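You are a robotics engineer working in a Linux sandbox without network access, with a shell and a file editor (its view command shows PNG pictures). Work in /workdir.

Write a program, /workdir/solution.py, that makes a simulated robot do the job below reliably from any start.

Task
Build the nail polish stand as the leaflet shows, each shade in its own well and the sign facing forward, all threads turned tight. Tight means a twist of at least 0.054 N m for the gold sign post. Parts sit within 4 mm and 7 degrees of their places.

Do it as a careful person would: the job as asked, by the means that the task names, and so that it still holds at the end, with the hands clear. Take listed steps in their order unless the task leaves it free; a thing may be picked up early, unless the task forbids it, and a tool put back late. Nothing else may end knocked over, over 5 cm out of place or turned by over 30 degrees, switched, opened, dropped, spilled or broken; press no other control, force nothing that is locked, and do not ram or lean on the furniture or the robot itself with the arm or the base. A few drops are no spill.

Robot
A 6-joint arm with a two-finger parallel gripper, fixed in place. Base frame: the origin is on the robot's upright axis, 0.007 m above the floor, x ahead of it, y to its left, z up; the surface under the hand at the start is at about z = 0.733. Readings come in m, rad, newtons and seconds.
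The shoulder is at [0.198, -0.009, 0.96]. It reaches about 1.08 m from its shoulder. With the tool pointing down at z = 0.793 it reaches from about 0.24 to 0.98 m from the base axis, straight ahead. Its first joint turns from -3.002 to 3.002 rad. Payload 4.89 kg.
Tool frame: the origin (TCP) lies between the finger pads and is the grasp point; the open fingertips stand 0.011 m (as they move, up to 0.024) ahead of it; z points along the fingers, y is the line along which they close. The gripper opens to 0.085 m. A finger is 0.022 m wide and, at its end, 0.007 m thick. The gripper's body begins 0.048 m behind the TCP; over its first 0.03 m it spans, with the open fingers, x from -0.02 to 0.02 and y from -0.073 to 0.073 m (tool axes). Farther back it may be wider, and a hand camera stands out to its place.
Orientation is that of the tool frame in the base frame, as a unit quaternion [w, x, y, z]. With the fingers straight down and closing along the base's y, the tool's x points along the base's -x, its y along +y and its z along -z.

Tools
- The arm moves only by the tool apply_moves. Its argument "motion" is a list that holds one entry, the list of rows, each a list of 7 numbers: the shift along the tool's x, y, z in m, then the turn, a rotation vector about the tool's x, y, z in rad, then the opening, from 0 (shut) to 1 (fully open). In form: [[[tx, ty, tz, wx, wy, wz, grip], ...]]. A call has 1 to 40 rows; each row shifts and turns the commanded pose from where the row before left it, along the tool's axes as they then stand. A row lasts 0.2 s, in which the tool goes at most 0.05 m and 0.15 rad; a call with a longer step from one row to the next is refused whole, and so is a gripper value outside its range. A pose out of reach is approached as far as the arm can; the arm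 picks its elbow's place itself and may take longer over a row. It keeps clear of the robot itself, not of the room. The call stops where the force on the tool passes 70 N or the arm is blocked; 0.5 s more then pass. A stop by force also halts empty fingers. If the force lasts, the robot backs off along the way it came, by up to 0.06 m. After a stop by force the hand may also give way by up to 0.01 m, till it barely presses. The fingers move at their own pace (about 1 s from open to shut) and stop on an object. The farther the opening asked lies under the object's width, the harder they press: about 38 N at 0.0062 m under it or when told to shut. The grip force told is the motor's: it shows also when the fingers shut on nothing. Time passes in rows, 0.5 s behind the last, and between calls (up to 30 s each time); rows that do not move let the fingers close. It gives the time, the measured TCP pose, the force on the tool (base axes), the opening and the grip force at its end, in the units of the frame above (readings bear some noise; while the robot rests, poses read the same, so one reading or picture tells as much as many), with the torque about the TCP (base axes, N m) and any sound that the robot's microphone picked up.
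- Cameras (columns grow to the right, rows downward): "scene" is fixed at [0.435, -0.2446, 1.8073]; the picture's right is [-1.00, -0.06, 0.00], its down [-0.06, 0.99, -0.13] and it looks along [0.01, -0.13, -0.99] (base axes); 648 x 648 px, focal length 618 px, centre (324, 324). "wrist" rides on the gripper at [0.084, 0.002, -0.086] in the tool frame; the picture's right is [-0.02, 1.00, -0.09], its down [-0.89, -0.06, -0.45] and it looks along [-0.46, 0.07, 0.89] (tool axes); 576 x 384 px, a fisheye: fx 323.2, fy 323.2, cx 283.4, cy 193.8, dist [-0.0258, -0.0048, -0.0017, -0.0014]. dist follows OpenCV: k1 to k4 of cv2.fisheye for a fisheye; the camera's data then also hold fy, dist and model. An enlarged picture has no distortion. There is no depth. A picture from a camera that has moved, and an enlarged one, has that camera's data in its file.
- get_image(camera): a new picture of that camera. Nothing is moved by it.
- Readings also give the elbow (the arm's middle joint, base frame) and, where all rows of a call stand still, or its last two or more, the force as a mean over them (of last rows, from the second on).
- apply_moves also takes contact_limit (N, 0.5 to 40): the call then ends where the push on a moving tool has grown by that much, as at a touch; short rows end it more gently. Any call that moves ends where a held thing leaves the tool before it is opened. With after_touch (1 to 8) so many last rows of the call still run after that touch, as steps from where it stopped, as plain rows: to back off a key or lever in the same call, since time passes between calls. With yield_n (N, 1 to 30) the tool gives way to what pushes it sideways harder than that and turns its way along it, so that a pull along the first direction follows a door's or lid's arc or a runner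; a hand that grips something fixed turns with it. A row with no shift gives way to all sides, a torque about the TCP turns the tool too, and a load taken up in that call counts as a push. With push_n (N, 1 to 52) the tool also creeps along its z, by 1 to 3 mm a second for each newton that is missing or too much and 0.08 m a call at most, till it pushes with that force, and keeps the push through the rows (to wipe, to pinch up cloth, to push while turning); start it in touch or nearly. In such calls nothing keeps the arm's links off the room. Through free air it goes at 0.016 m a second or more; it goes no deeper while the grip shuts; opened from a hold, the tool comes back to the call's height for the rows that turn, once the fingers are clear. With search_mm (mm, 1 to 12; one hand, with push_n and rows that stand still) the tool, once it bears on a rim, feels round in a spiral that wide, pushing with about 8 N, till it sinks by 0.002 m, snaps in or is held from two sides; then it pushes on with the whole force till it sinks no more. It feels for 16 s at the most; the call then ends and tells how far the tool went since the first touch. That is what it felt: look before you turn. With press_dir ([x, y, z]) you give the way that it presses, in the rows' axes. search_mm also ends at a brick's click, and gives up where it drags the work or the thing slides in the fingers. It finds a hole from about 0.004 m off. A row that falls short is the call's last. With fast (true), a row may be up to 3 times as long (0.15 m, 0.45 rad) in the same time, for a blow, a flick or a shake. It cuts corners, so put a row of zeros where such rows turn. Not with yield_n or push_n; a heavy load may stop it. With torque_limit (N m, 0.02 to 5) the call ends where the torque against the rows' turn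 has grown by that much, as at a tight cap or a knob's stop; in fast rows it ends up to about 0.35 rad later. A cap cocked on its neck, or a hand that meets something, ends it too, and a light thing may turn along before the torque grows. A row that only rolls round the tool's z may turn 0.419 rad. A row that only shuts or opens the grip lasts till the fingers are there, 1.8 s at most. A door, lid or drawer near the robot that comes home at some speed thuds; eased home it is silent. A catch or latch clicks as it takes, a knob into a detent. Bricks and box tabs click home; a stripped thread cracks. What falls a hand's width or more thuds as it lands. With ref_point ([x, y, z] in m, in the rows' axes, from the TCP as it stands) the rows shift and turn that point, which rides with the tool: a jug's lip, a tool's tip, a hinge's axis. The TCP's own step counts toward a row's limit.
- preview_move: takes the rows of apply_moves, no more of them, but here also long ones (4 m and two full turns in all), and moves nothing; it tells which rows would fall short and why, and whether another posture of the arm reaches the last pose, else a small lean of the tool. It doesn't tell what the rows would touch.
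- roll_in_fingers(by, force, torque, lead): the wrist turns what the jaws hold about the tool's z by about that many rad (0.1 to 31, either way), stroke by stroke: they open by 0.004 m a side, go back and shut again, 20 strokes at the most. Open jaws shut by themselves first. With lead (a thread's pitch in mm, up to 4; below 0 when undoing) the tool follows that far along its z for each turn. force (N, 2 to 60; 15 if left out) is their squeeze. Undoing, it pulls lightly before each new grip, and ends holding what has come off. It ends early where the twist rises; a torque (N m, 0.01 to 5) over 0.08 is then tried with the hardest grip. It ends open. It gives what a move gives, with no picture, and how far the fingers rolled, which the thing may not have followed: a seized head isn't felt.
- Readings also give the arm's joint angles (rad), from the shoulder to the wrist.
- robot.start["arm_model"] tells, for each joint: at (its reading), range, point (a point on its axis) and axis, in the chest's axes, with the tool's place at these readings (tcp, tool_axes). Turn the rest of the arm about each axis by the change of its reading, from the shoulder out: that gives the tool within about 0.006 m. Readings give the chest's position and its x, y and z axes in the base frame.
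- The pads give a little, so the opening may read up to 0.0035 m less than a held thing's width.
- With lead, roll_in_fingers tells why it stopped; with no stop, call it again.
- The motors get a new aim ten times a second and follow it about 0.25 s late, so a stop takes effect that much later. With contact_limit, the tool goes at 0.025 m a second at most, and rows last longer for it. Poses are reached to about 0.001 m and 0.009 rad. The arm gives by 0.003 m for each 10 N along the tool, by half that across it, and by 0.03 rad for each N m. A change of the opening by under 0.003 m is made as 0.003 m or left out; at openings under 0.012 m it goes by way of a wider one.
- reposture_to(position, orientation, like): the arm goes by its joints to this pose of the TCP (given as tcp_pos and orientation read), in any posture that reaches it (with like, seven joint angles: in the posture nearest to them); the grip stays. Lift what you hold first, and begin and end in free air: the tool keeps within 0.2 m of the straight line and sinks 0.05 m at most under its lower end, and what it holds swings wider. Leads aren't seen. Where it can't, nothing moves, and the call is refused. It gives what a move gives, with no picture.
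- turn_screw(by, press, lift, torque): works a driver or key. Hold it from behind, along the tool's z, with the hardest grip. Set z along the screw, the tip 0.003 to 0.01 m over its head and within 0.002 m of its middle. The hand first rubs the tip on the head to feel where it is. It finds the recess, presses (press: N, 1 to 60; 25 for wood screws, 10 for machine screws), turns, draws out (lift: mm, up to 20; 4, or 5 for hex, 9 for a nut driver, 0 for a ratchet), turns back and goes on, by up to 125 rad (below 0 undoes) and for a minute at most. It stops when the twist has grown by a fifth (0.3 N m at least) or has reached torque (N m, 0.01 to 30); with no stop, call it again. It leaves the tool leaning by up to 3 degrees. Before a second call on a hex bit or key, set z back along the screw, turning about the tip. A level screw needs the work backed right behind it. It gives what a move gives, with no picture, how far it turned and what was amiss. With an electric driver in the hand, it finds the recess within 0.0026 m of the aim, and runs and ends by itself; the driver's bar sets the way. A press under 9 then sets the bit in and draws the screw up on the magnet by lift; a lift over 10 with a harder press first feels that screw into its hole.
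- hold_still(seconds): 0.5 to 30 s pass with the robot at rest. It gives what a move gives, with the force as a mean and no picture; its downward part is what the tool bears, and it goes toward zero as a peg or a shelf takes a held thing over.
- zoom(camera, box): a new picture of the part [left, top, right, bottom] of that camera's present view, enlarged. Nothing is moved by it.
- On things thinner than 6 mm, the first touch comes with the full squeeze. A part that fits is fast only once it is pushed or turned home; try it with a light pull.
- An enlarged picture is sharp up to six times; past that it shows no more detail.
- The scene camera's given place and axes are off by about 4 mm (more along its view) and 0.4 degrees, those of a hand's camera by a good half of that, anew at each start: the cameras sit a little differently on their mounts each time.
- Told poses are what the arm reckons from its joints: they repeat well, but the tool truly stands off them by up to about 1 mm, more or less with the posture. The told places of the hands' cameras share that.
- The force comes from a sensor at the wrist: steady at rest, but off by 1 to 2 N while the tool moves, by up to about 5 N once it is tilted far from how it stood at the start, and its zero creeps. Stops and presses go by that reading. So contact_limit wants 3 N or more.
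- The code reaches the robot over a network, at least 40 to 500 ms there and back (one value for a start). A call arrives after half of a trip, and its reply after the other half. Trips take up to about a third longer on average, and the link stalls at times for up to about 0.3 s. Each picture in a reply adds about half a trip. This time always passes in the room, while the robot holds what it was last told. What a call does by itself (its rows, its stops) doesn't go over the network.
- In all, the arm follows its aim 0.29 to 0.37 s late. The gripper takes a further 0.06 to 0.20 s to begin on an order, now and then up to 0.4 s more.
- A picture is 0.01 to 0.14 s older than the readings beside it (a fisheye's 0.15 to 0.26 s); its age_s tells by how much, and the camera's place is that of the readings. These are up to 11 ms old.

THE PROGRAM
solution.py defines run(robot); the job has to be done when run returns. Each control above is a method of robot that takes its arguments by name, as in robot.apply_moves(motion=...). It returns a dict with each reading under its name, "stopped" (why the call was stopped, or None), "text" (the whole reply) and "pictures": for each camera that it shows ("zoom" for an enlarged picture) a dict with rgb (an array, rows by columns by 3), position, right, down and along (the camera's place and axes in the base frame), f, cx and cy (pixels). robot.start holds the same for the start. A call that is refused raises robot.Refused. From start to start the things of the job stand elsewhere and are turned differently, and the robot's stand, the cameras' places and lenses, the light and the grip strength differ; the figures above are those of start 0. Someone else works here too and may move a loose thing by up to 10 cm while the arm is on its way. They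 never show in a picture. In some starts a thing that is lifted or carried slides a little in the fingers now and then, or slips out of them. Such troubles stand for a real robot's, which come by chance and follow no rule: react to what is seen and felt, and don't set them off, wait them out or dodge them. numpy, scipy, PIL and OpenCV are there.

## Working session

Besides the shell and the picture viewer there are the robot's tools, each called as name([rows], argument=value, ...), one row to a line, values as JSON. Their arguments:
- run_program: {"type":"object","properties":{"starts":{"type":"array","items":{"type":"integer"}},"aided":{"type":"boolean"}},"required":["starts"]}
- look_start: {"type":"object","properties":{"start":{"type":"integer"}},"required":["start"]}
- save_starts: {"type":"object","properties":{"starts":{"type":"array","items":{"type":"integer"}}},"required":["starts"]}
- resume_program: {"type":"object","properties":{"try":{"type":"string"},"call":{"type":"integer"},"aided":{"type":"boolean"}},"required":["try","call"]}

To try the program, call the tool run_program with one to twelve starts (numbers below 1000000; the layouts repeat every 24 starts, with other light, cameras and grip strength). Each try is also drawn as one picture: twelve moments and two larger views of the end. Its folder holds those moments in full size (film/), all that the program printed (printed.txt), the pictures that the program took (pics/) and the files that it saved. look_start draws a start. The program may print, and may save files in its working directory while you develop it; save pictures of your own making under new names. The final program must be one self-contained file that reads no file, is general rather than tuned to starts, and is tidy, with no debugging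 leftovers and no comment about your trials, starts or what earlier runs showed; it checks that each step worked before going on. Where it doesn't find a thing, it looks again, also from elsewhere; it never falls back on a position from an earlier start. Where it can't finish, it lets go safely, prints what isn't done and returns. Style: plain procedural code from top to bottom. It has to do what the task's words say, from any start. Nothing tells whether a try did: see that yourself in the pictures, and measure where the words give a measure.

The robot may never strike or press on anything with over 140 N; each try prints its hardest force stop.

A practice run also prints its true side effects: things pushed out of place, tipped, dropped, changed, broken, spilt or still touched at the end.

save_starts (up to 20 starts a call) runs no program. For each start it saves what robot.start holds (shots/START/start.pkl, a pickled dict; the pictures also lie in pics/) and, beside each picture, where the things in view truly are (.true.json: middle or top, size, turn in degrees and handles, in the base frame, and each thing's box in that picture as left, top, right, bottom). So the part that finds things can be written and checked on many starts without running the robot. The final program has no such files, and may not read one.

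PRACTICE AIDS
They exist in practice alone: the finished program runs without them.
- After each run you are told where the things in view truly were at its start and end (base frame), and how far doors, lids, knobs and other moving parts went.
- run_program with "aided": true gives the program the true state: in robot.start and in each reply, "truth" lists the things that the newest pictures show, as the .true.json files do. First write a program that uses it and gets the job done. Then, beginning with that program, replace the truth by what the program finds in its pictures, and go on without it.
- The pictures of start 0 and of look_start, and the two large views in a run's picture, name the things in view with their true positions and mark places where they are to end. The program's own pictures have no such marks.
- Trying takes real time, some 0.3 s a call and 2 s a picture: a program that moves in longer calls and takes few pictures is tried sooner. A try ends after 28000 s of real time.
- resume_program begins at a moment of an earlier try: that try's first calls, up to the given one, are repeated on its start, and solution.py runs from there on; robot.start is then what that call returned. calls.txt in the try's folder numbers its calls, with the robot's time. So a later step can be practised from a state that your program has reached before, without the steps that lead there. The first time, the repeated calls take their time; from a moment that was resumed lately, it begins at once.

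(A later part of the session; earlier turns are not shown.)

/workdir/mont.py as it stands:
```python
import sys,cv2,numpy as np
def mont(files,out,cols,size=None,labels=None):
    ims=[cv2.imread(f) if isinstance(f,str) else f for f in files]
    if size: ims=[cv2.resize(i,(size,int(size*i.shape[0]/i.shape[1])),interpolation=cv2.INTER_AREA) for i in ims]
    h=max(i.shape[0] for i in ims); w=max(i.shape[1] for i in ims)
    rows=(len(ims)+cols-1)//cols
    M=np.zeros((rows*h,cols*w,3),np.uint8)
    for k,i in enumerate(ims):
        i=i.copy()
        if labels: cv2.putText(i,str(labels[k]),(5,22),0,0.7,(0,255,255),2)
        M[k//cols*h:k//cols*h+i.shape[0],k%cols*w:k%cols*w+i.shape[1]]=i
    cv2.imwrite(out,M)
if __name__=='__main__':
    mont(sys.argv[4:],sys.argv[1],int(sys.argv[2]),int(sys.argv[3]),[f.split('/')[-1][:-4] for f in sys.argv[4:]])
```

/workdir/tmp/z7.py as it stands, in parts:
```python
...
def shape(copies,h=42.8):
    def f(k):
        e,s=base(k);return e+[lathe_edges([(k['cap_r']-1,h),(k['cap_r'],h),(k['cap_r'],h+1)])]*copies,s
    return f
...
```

View /workdir/runs/039_start200/film.png

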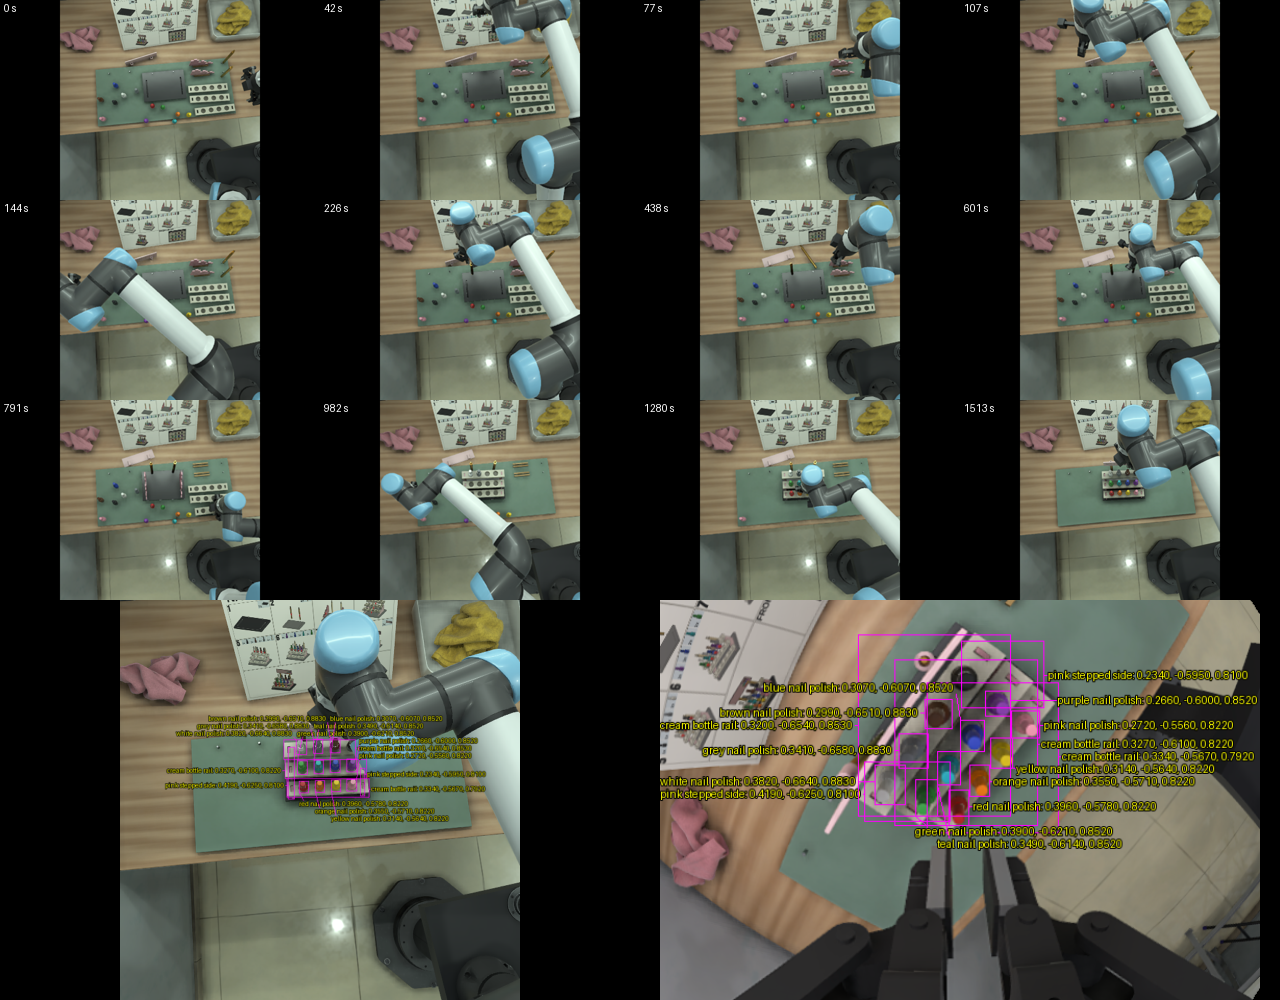

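```bash
cd /workdir && for s in 200 201 202 203 204 205; do echo == $s; cat runs/039_start$s/printed.txt; ls runs/039_start$s/pics | wc -l; ls runs/039_start$s/pics | tail -4; tail -3 runs/039_start$s/calls.txt; done; python3 -c "
import cv2
print(cv2.imread('runs/039_start200/film.png').shape, cv2.imread('runs/039_start200/film/11_1513s.png').shape)"
```

```text
== 200
The stand is built.
516
630_zoom.json
630_zoom.png
633_zoom.json
633_zoom.png
586 1508.6 s apply_moves
587 1508.7 s zoom
588 1512.7 s apply_moves
== 201
The stand is built.
450
541_zoom.json
541_zoom.png
544_zoom.json
544_zoom.png
498 1274.7 s apply_moves
499 1274.9 s zoom
500 1279.7 s apply_moves
== 202
The stand is built.
476
579_zoom.json
579_zoom.png
581_zoom.json
581_zoom.png
535 1278.2 s apply_moves
536 1278.2 s zoom
537 1283.1 s apply_moves
== 203
The stand is built.
466
574_zoom.json
574_zoom.png
576_zoom.json
576_zoom.png
529 1396.2 s apply_moves
530 1396.4 s zoom
531 1400.6 s apply_moves
== 204
The stand is built.
470
574_zoom.json
574_zoom.png
576_zoom.json
576_zoom.png
527 1397.1 s apply_moves
528 1397.4 s zoom
529 1401.8 s apply_moves
== 205
The stand is built.
468
565_zoom.json
565_zoom.png
567_zoom.json
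567_zoom.png
521 1252.0 s apply_moves
522 1252.1 s zoom
523 1256.2 s apply_moves
(1000, 1280, 3) (400, 640, 3)
```

```bash
cd /workdir && cat > endv.py <<'EOF'
import sys,glob,cv2,numpy as np
from mont import mont
run=sys.argv[1]; ims=[];lab=[]
for d in sorted(glob.glob(f'runs/{run}_start*')):
    p=sorted(glob.glob(d+'/pics/*.png'),key=lambda f:int(f.split('/')[-1].split('_')[0]))
    for f in p[-int(sys.argv[2]):]:
        i=cv2.imread(f); s=320/max(i.shape[:2]); ims.append(cv2.resize(i,None,fx=s,fy=s,interpolation=cv2.INTER_AREA)); lab.append(d.split('start')[1]+' '+f.split('/')[-1][:3])
mont(ims,'tmp/endv.png',int(sys.argv[2]),None,lab)
EOF
python3 endv.py 039 5
```

```text
(no output)
```

View /workdir/tmp/endv.png

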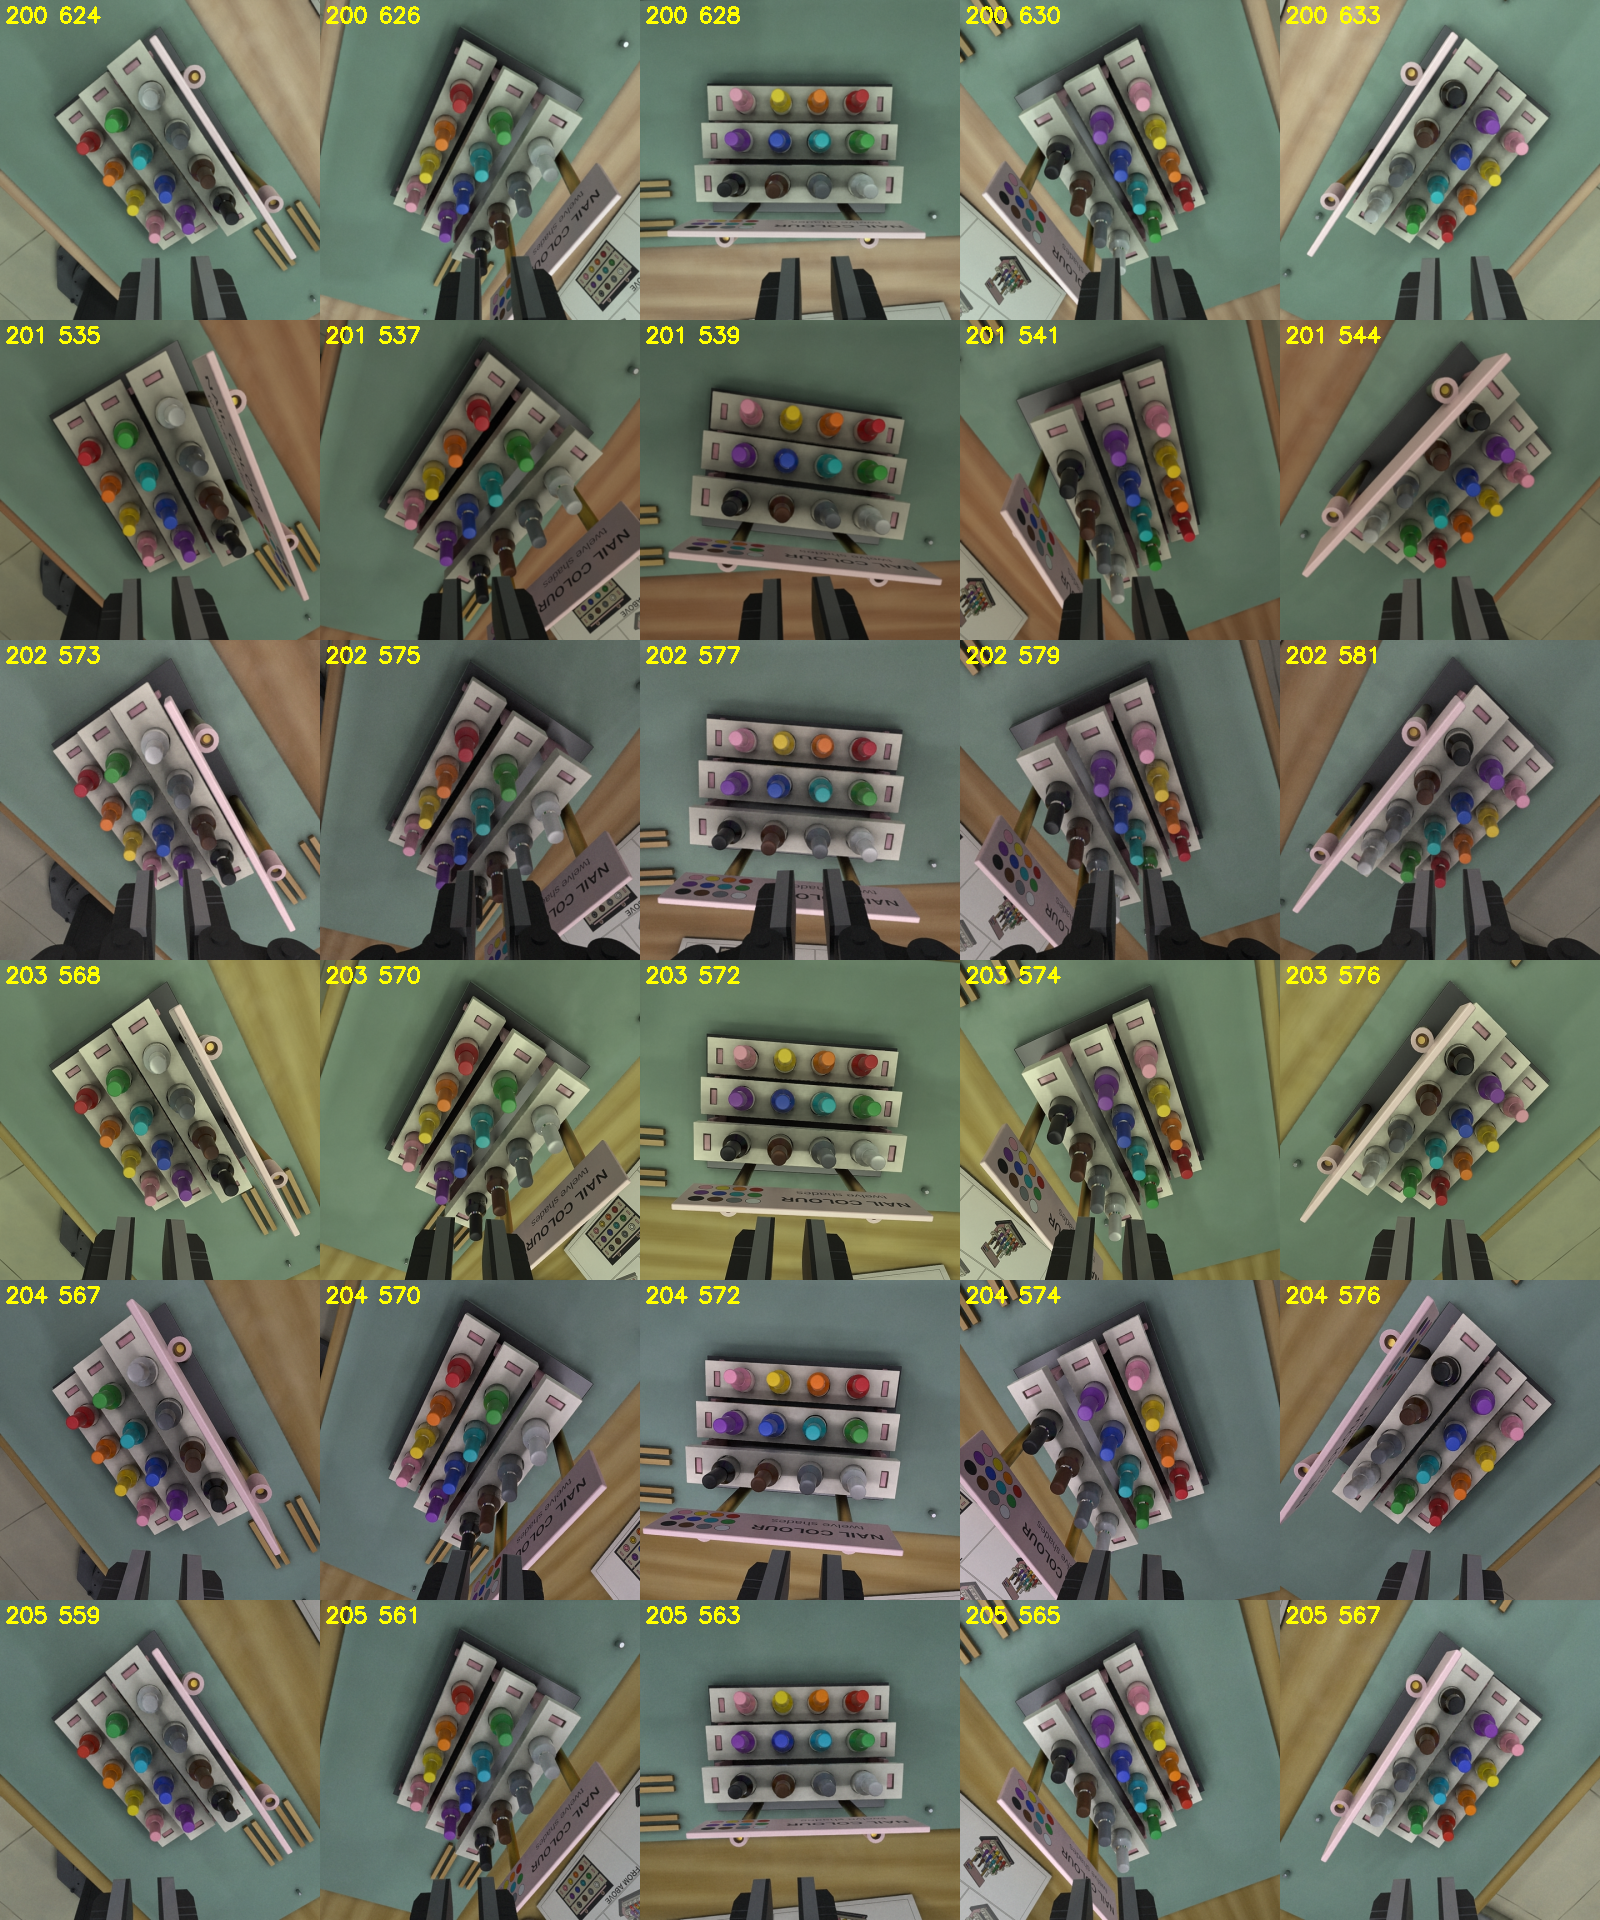

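```bash
cd /workdir
python3 mont.py tmp/m.png 2 640 runs/039_start200/film/00* runs/039_start200/film/05* runs/039_start200/film/06* runs/039_start200/film/07*; awk '$2>150 && $2<480' runs/039_start200/calls.txt | awk '{printf "%s:%s:%s ", $1,$2,$4}'
```

```text
71:151.5:apply_moves 72:151.6:zoom 73:155.3:apply_moves 74:155.4:zoom 75:158.6:apply_moves 76:158.6:zoom 77:194.2:apply_moves 78:194.3:zoom 79:198.6:apply_moves 80:198.7:zoom 81:200.9:apply_moves 82:204.2:apply_moves 83:204.3:zoom 84:212.8:apply_moves 85:212.9:zoom 86:213.3:zoom 87:215.5:apply_moves 88:215.6:zoom 89:216.0:zoom 90:218.2:apply_moves 91:220.4:apply_moves 92:220.5:zoom 93:222.6:apply_moves 94:226.0:apply_moves 95:229.0:apply_moves 96:229.1:zoom 97:233.4:apply_moves 98:233.5:zoom 99:293.4:roll_in_fingers 100:367.0:roll_in_fingers 101:369.2:apply_moves 102:371.1:apply_moves 103:377.4:apply_moves 104:379.1:apply_moves 105:381.3:apply_moves 106:383.2:apply_moves 107:384.3:apply_moves 108:386.1:apply_moves 109:387.6:apply_moves 110:391.1:apply_moves 111:391.2:zoom 112:397.0:apply_moves 113:397.0:zoom 114:401.4:apply_moves 115:401.4:zoom 116:403.8:apply_moves 117:407.2:apply_moves 118:407.2:zoom 119:412.6:apply_moves 120:414.5:apply_moves 121:417.9:apply_moves 122:424.0:apply_moves 123:424.1:zoom 124:428.5:apply_moves 125:428.5:zoom 126:433.1:apply_moves 127:433.2:zoom 128:437.8:apply_moves 129:437.8:zoom 130:442.2:apply_moves 131:442.3:zoom 132:452.6:apply_moves 133:452.7:zoom 134:459.3:apply_moves 135:459.4:zoom 136:461.6:apply_moves 137:464.9:apply_moves 138:465.0:zoom 139:474.6:apply_moves 140:477.1:apply_moves 141:477.2:zoom 142:479.9:apply_moves 
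```

View /workdir/tmp/m.png

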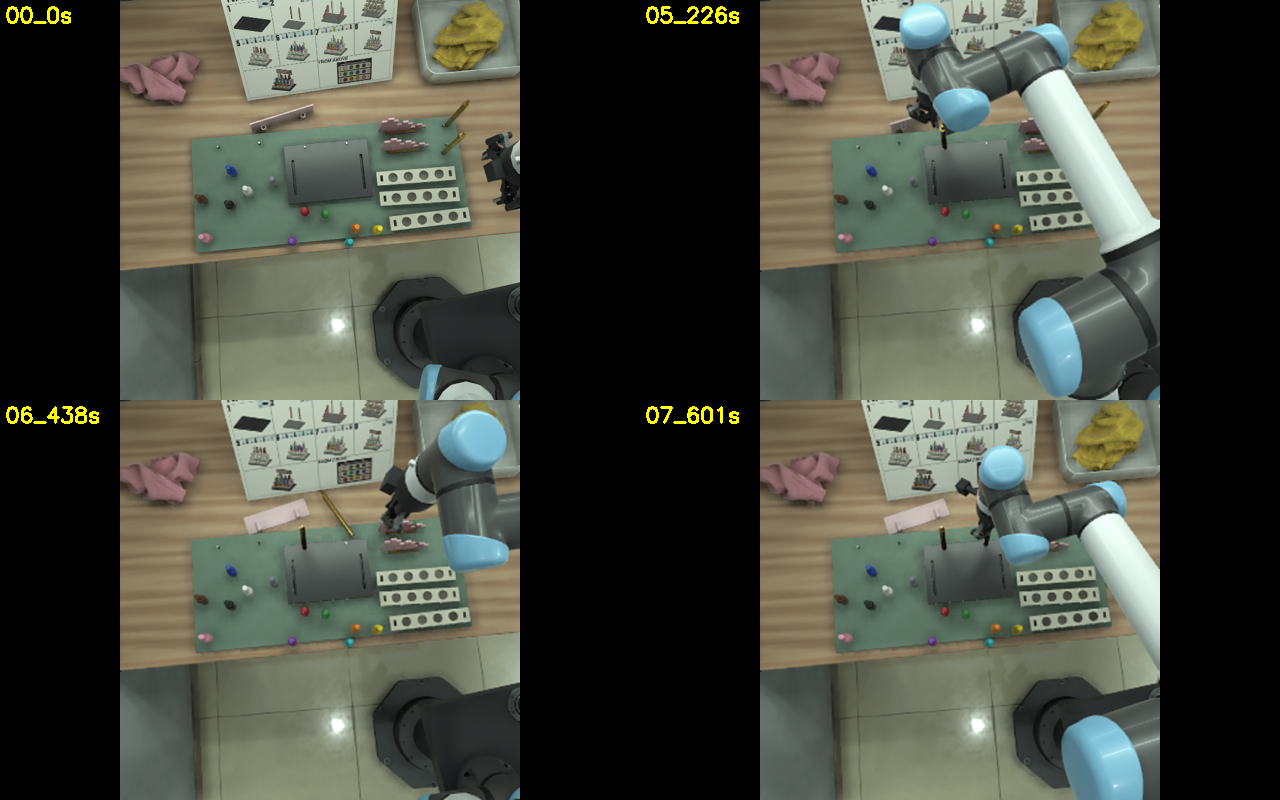

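run_program(starts=[206,207,208,209,210,211])

```text
start 206: the program ran to its end; ended at 1282 s after 528 calls; force stops 0; side effects: none; picture: runs/040_start206/film.png
truly, at the start (base frame, m): pink stepped side middle [0.286, -0.512, 0.81], turned -90.0 degrees; pink stepped side middle [0.285, -0.568, 0.81], turned -90.0 degrees; cream bottle rail middle [0.245, -0.316, 0.768], turned 4.0 degrees; cream bottle rail middle [0.25, -0.379, 0.768], turned -2.0 degrees; cream bottle rail middle [0.229, -0.446, 0.768], turned 2.0 degrees; red nail polish middle [0.535, -0.297, 0.795], turned 24.0 degrees; orange nail polish middle [0.725, -0.325, 0.795], turned 48.0 degrees; yellow nail polish middle [0.721, -0.37, 0.795], turned -168.0 degrees; pink nail polish middle [0.793, -0.332, 0.795], turned -33.0 degrees; green nail polish middle [0.88, -0.294, 0.795], turned 89.0 degrees; teal nail polish middle [0.495, -0.336, 0.795], turned 110.0 degrees; blue nail polish middle [0.565, -0.324, 0.795], turned -147.0 degrees; purple nail polish middle [0.455, -0.338, 0.795], turned -59.0 degrees; white nail polish middle [0.852, -0.382, 0.795], turned -41.0 degrees; grey nail polish middle [0.71, -0.468, 0.795], turned 42.0 degrees; brown nail polish middle [0.656, -0.298, 0.795], turned 74.0 degrees
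truly, at the end (base frame, m): pink stepped side middle [0.612, -0.467, 0.814], turned 173.0 degrees; pink stepped side middle [0.421, -0.444, 0.814], turned 173.0 degrees; cream bottle rail middle [0.511, -0.5, 0.858], turned -7.0 degrees; cream bottle rail middle [0.516, -0.456, 0.827], turned -7.0 degrees; cream bottle rail middle [0.522, -0.411, 0.796], turned -6.0 degrees; red nail polish middle [0.585, -0.418, 0.827], turned 27.0 degrees; orange nail polish middle [0.542, -0.414, 0.827], turned 50.0 degrees; yellow nail polish middle [0.5, -0.408, 0.827], turned -169.0 degrees; pink nail polish middle [0.457, -0.404, 0.827], turned -31.0 degrees; green nail polish middle [0.581, -0.463, 0.858], turned 79.0 degrees; teal nail polish middle [0.537, -0.458, 0.858], turned 46.0 degrees; blue nail polish middle [0.496, -0.453, 0.858], turned -175.0 degrees; purple nail polish middle [0.452, -0.448, 0.858], turned -59.0 degrees; white nail polish middle [0.574, -0.508, 0.889], turned -44.0 degrees; grey nail polish middle [0.532, -0.503, 0.889], turned 50.0 degrees; brown nail polish middle [0.489, -0.498, 0.889], turned 70.0 degrees
The stand is built.

start 207: the program ran to its end; ended at 1258 s after 502 calls; force stops 0; side effects: none; picture: runs/040_start207/film.png
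truly, at the start (base frame, m): pink stepped side middle [0.52, 0.126, 0.802], turned -4.0 degrees; pink stepped side middle [0.573, 0.123, 0.802], turned -4.0 degrees; cream bottle rail middle [0.325, 0.103, 0.762], turned 87.0 degrees; cream bottle rail middle [0.388, 0.108, 0.762], turned 94.0 degrees; cream bottle rail middle [0.577, -0.095, 0.756], turned 139.0 degrees; red nail polish middle [0.295, 0.468, 0.775], turned 38.0 degrees; orange nail polish middle [0.398, 0.706, 0.787], turned -163.0 degrees; yellow nail polish middle [0.56, 0.665, 0.787], turned -178.0 degrees; pink nail polish middle [0.488, 0.529, 0.787], turned 119.0 degrees; green nail polish middle [0.364, 0.446, 0.787], turned -134.0 degrees; teal nail polish middle [0.294, 0.419, 0.775], turned -91.0 degrees; blue nail polish middle [0.321, 0.308, 0.787], turned -94.0 degrees; purple nail polish middle [0.402, 0.506, 0.787], turned 45.0 degrees; white nail polish middle [0.343, 0.529, 0.787], turned 166.0 degrees; grey nail polish middle [0.348, 0.734, 0.775], turned 112.0 degrees; brown nail polish middle [0.338, 0.611, 0.787], turned -93.0 degrees
truly, at the end (base frame, m): pink stepped side middle [0.483, 0.431, 0.806], turned -94.0 degrees; pink stepped side middle [0.472, 0.249, 0.806], turned -93.0 degrees; cream bottle rail middle [0.521, 0.337, 0.848], turned 87.0 degrees; cream bottle rail middle [0.478, 0.34, 0.818], turned 86.0 degrees; cream bottle rail middle [0.434, 0.342, 0.788], turned 86.0 degrees; red nail polish middle [0.438, 0.404, 0.817], turned 42.0 degrees; orange nail polish middle [0.436, 0.362, 0.817], turned -164.0 degrees; yellow nail polish middle [0.433, 0.322, 0.817], turned 176.0 degrees; pink nail polish middle [0.43, 0.281, 0.817], turned 114.0 degrees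; green nail polish middle [0.481, 0.401, 0.847], turned -135.0 degrees; teal nail polish middle [0.478, 0.36, 0.847], turned -96.0 degrees; blue nail polish middle [0.477, 0.32, 0.847], turned -88.0 degrees; purple nail polish middle [0.473, 0.278, 0.847], turned 42.0 degrees; white nail polish middle [0.525, 0.399, 0.877], turned 160.0 degrees; grey nail polish middle [0.522, 0.358, 0.877], turned 97.0 degrees; brown nail polish middle [0.52, 0.318, 0.877], turned -85.0 degrees
The stand is built.

start 208: the program ran to its end; ended at 1353 s after 512 calls; force stops 0; side effects: none; picture: runs/040_start208/film.png
truly, at the start (base frame, m): pink stepped side middle [0.297, -0.572, 0.814], turned -91.0 degrees; pink stepped side middle [0.297, -0.629, 0.814], turned -91.0 degrees; cream bottle rail middle [0.266, -0.36, 0.771], turned 0.0 degrees; cream bottle rail middle [0.249, -0.447, 0.771], turned 3.0 degrees; cream bottle rail middle [0.275, -0.522, 0.771], turned -6.0 degrees; red nail polish middle [0.752, -0.385, 0.799], turned 58.0 degrees; orange nail polish middle [0.489, -0.353, 0.799], turned -40.0 degrees; yellow nail polish middle [0.668, -0.469, 0.799], turned -35.0 degrees; pink nail polish middle [0.698, -0.569, 0.799], turned -27.0 degrees; green nail polish middle [0.577, -0.407, 0.799], turned -20.0 degrees; teal nail polish middle [0.565, -0.36, 0.799], turned -57.0 degrees; blue nail polish middle [0.879, -0.567, 0.799], turned -108.0 degrees; purple nail polish middle [0.878, -0.353, 0.799], turned 21.0 degrees; white nail polish middle [0.792, -0.359, 0.799], turned -119.0 degrees; grey nail polish middle [0.811, -0.406, 0.799], turned 35.0 degrees; brown nail polish middle [0.882, -0.426, 0.799], turned -132.0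 degrees
truly, at the end (base frame, m): pink stepped side middle [0.623, -0.522, 0.818], turned 177.0 degrees; pink stepped side middle [0.428, -0.512, 0.818], turned 177.0 degrees; cream bottle rail middle [0.529, -0.471, 0.799], turned -3.0 degrees; cream bottle rail middle [0.523, -0.563, 0.863], turned -3.0 degrees; cream bottle rail middle [0.526, -0.517, 0.831], turned -3.0 degrees; red nail polish middle [0.595, -0.475, 0.831], turned 66.0 degrees; orange nail polish middle [0.551, -0.472, 0.831], turned -48.0 degrees; yellow nail polish middle [0.507, -0.469, 0.831], turned -129.0 degrees; pink nail polish middle [0.463, -0.467, 0.831], turned -78.0 degrees; green nail polish middle [0.592, -0.521, 0.862], turned -23.0 degrees; teal nail polish middle [0.548, -0.518, 0.862], turned -61.0 degrees; blue nail polish middle [0.504, -0.515, 0.862], turned -134.0 degrees; purple nail polish middle [0.461, -0.513, 0.862], turned 23.0 degrees; white nail polish middle [0.589, -0.566, 0.894], turned -116.0 degrees; grey nail polish middle [0.546, -0.563, 0.894], turned 37.0 degrees; brown nail polish middle [0.502, -0.561, 0.894], turned -169.0 degrees
The stand is built.

start 209: the program ran to its end; ended at 1513 s after 551 calls; force stops 0; side effects: none; picture: runs/040_start209/film.png
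truly, at the start (base frame, m): pink stepped side middle [0.233, -0.691, 0.807], turned -85.0 degrees; pink stepped side middle [0.244, -0.732, 0.807], turned -85.0 degrees; cream bottle rail middle [0.195, -0.453, 0.765], turned -10.0 degrees; cream bottle rail middle [0.174, -0.536, 0.765], turned -172.0 degrees; cream bottle rail middle [0.208, -0.619, 0.765], turned -7.0 degrees; red nail polish middle [0.673, -0.514, 0.792], turned -99.0 degrees; orange nail polish middle [0.622, -0.565, 0.792], turned 22.0 degrees; yellow nail polish middle [0.744, -0.413, 0.792], turned 155.0 degrees; pink nail polish middle [0.69, -0.598, 0.792], turned 100.0 degrees; green nail polish middle [0.607, -0.529, 0.792], turned -92.0 degrees; teal nail polish middle [0.512, -0.491, 0.792], turned -77.0 degrees; blue nail polish middle [0.821, -0.594, 0.792], turned -84.0 degrees; purple nail polish middle [0.385, -0.504, 0.792], turned -76.0 degrees; white nail polish middle [0.595, -0.445, 0.792], turned -8.0 degrees; grey nail polish middle [0.407, -0.449, 0.792], turned 67.0 degrees; brown nail polish middle [0.754, -0.487, 0.792], turned 61.0 degrees
truly, at the end (base frame, m): pink stepped side middle [0.555, -0.595, 0.811], turned -177.0 degrees; pink stepped side middle [0.362, -0.604, 0.811], turned -177.0 degrees; cream bottle rail middle [0.459, -0.6, 0.824], turned 3.0 degrees; cream bottle rail middle [0.461, -0.645, 0.855], turned -177.0 degrees; cream bottle rail middle [0.457, -0.555, 0.792], turned 3.0 degrees; red nail polish middle [0.522, -0.553, 0.823], turned -100.0 degrees; orange nail polish middle [0.478, -0.554, 0.823], turned 14.0 degrees; yellow nail polish middle [0.435, -0.555, 0.823], turned 148.0 degrees; pink nail polish middle [0.391, -0.558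, 0.823], turned 104.0 degrees; green nail polish middle [0.524, -0.597, 0.855], turned -102.0 degrees; teal nail polish middle [0.481, -0.599, 0.855], turned -80.0 degrees; blue nail polish middle [0.437, -0.601, 0.855], turned -125.0 degrees; purple nail polish middle [0.394, -0.603, 0.855], turned -78.0 degrees; white nail polish middle [0.526, -0.642, 0.886], turned -9.0 degrees; grey nail polish middle [0.483, -0.644, 0.886], turned 64.0 degrees; brown nail polish middle [0.44, -0.646, 0.886], turned 65.0 degrees
The stand is built.

start 210: the program ran to its end; ended at 1466 s after 532 calls; force stops 0; side effects: none; picture: runs/040_start210/film.png
truly, at the start (base frame, m): pink stepped side middle [0.086, -0.631, 0.809], turned -97.0 degrees; pink stepped side middle [0.069, -0.702, 0.809], turned -96.0 degrees; cream bottle rail middle [0.054, -0.457, 0.768], turned -16.0 degrees; cream bottle rail middle [0.043, -0.526, 0.768], turned -7.0 degrees; cream bottle rail middle [0.031, -0.584, 0.768], turned -2.0 degrees; red nail polish middle [0.666, -0.541, 0.794], turned -176.0 degrees; orange nail polish middle [0.6, -0.655, 0.794], turned -150.0 degrees; yellow nail polish middle [0.571, -0.563, 0.794], turned -50.0 degrees; pink nail polish middle [0.525, -0.596, 0.794], turned 4.0 degrees; green nail polish middle [0.34, -0.463, 0.794], turned -103.0 degrees; teal nail polish middle [0.218, -0.435, 0.794], turned 42.0 degrees; blue nail polish middle [0.393, -0.485, 0.794], turned 77.0 degrees; purple nail polish middle [0.584, -0.454, 0.782], turned 172.0 degrees; white nail polish middle [0.655, -0.489, 0.794], turned 13.0 degrees; grey nail polish middle [0.66, -0.662, 0.794], turned -101.0 degrees; brown nail polish middle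 [0.275, -0.496, 0.794], turned 79.0 degrees
truly, at the end (base frame, m): pink stepped side middle [0.201, -0.604, 0.813], turned 173.0 degrees; pink stepped side middle [0.387, -0.627, 0.813], turned 173.0 degrees; cream bottle rail middle [0.3, -0.572, 0.795], turned -7.0 degrees; cream bottle rail middle [0.288, -0.659, 0.856], turned -7.0 degrees; cream bottle rail middle [0.294, -0.616, 0.825], turned -7.0 degrees; red nail polish middle [0.363, -0.58, 0.825], turned -177.0 degrees; orange nail polish middle [0.321, -0.574, 0.825], turned -158.0 degrees; yellow nail polish middle [0.279, -0.568, 0.825], turned -56.0 degrees; pink nail polish middle [0.237, -0.564, 0.825], turned -4.0 degrees; green nail polish middle [0.357, -0.623, 0.856], turned -107.0 degrees; teal nail polish middle [0.315, -0.619, 0.856], turned 47.0 degrees; blue nail polish middle [0.273, -0.613, 0.856], turned 74.0 degrees; purple nail polish middle [0.231, -0.608, 0.856], turned 167.0 degrees; white nail polish middle [0.351, -0.667, 0.886], turned 13.0 degrees; grey nail polish middle [0.309, -0.662, 0.886], turned -107.0 degrees; brown nail polish middle [0.267, -0.657, 0.886], turned 78.0 degrees
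The stand is built.

start 211: the program ran to its end; ended at 1191 s after 500 calls; force stops 0; side effects: none; picture: runs/040_start211/film.png
truly, at the start (base frame, m): pink stepped side middle [0.155, -0.641, 0.795], turned -91.0 degrees; pink stepped side middle [0.153, -0.675, 0.795], turned -85.0 degrees; cream bottle rail middle [0.103, -0.433, 0.754], turned -6.0 degrees; cream bottle rail middle [0.122, -0.51, 0.754], turned -2.0 degrees; cream bottle rail middle [0.11, -0.585, 0.754], turned -4.0 degrees; red nail polish middle [0.715, -0.503, 0.78], turned 134.0 degrees; orange nail polish middle [0.727, -0.563, 0.78], turned 72.0 degrees; yellow nail polish middle [0.661, -0.427, 0.78], turned 180.0 degrees; pink nail polish middle [0.448, -0.424, 0.78], turned 63.0 degrees; green nail polish middle [0.629, -0.466, 0.78], turned 65.0 degrees; teal nail polish middle [0.576, -0.514, 0.78], turned 45.0 degrees; blue nail polish middle [0.589, -0.552, 0.78], turned 100.0 degrees; purple nail polish middle [0.588, -0.452, 0.78], turned -145.0 degrees; white nail polish middle [0.672, -0.597, 0.78], turned 124.0 degrees; grey nail polish middle [0.591, -0.601, 0.78], turned -81.0 degrees; brown nail polish middle [0.297, -0.42, 0.78], turned -35.0 degrees
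truly, at the end (base frame, m): pink stepped side middle [0.277, -0.583, 0.799], turned 178.0 degrees; pink stepped side middle [0.465, -0.59, 0.799], turned 178.0 degrees; cream bottle rail middle [0.37, -0.631, 0.842], turned -2.0 degrees; cream bottle rail middle [0.373, -0.543, 0.781], turned -2.0 degrees; cream bottle rail middle [0.371, -0.587, 0.811], turned -2.0 degrees; red nail polish middle [0.436, -0.546, 0.811], turned 134.0 degrees; orange nail polish middle [0.394, -0.544, 0.811], turned 72.0 degrees; yellow nail polish middle [0.352, -0.543, 0.811], turned 173.0 degrees; pink nail polish middle [0.309, -0.54, 0.811], turned 65.0 degrees; green nail polish middle [0.435, -0.589, 0.842], turned 28.0 degrees; teal nail polish middle [0.392, -0.588, 0.842], turned 43.0 degrees; blue nail polish middle [0.35, -0.586, 0.842], turned 102.0 degrees; purple nail polish middle [0.308, -0.585, 0.842], turned -145.0 degrees; white nail polish middle [0.433, -0.633, 0.872], turned 117.0 degrees; grey nail polish middle [0.391, -0.632, 0.872], turned -82.0 degrees; brown nail polish middle [0.349, -0.629, 0.872], turned -31.0 degrees
The stand is built.
```

```bash
cd /workdir && ls runs/039_start200/pics/*.png | sed 's/.*\///' | awk -F_ '$1>90 && $1<150' | tr '\n' ' '; python3 mont.py tmp/m.png 5 320 $(ls runs/039_start200/pics/*.png | awk -F/ '{split($4,a,"_"); if (a[1]>=96 && a[1]<150) print}' | head -20); python3 endv.py 040 5
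```

```text
092_zoom.png 094_zoom.png 097_zoom.png 099_zoom.png 102_zoom.png 105_zoom.png 106_zoom.png 108_zoom.png 109_zoom.png 112_zoom.png 117_zoom.png 119_zoom.png 135_zoom.png 137_zoom.png 139_zoom.png 142_zoom.png 148_zoom.png 
```

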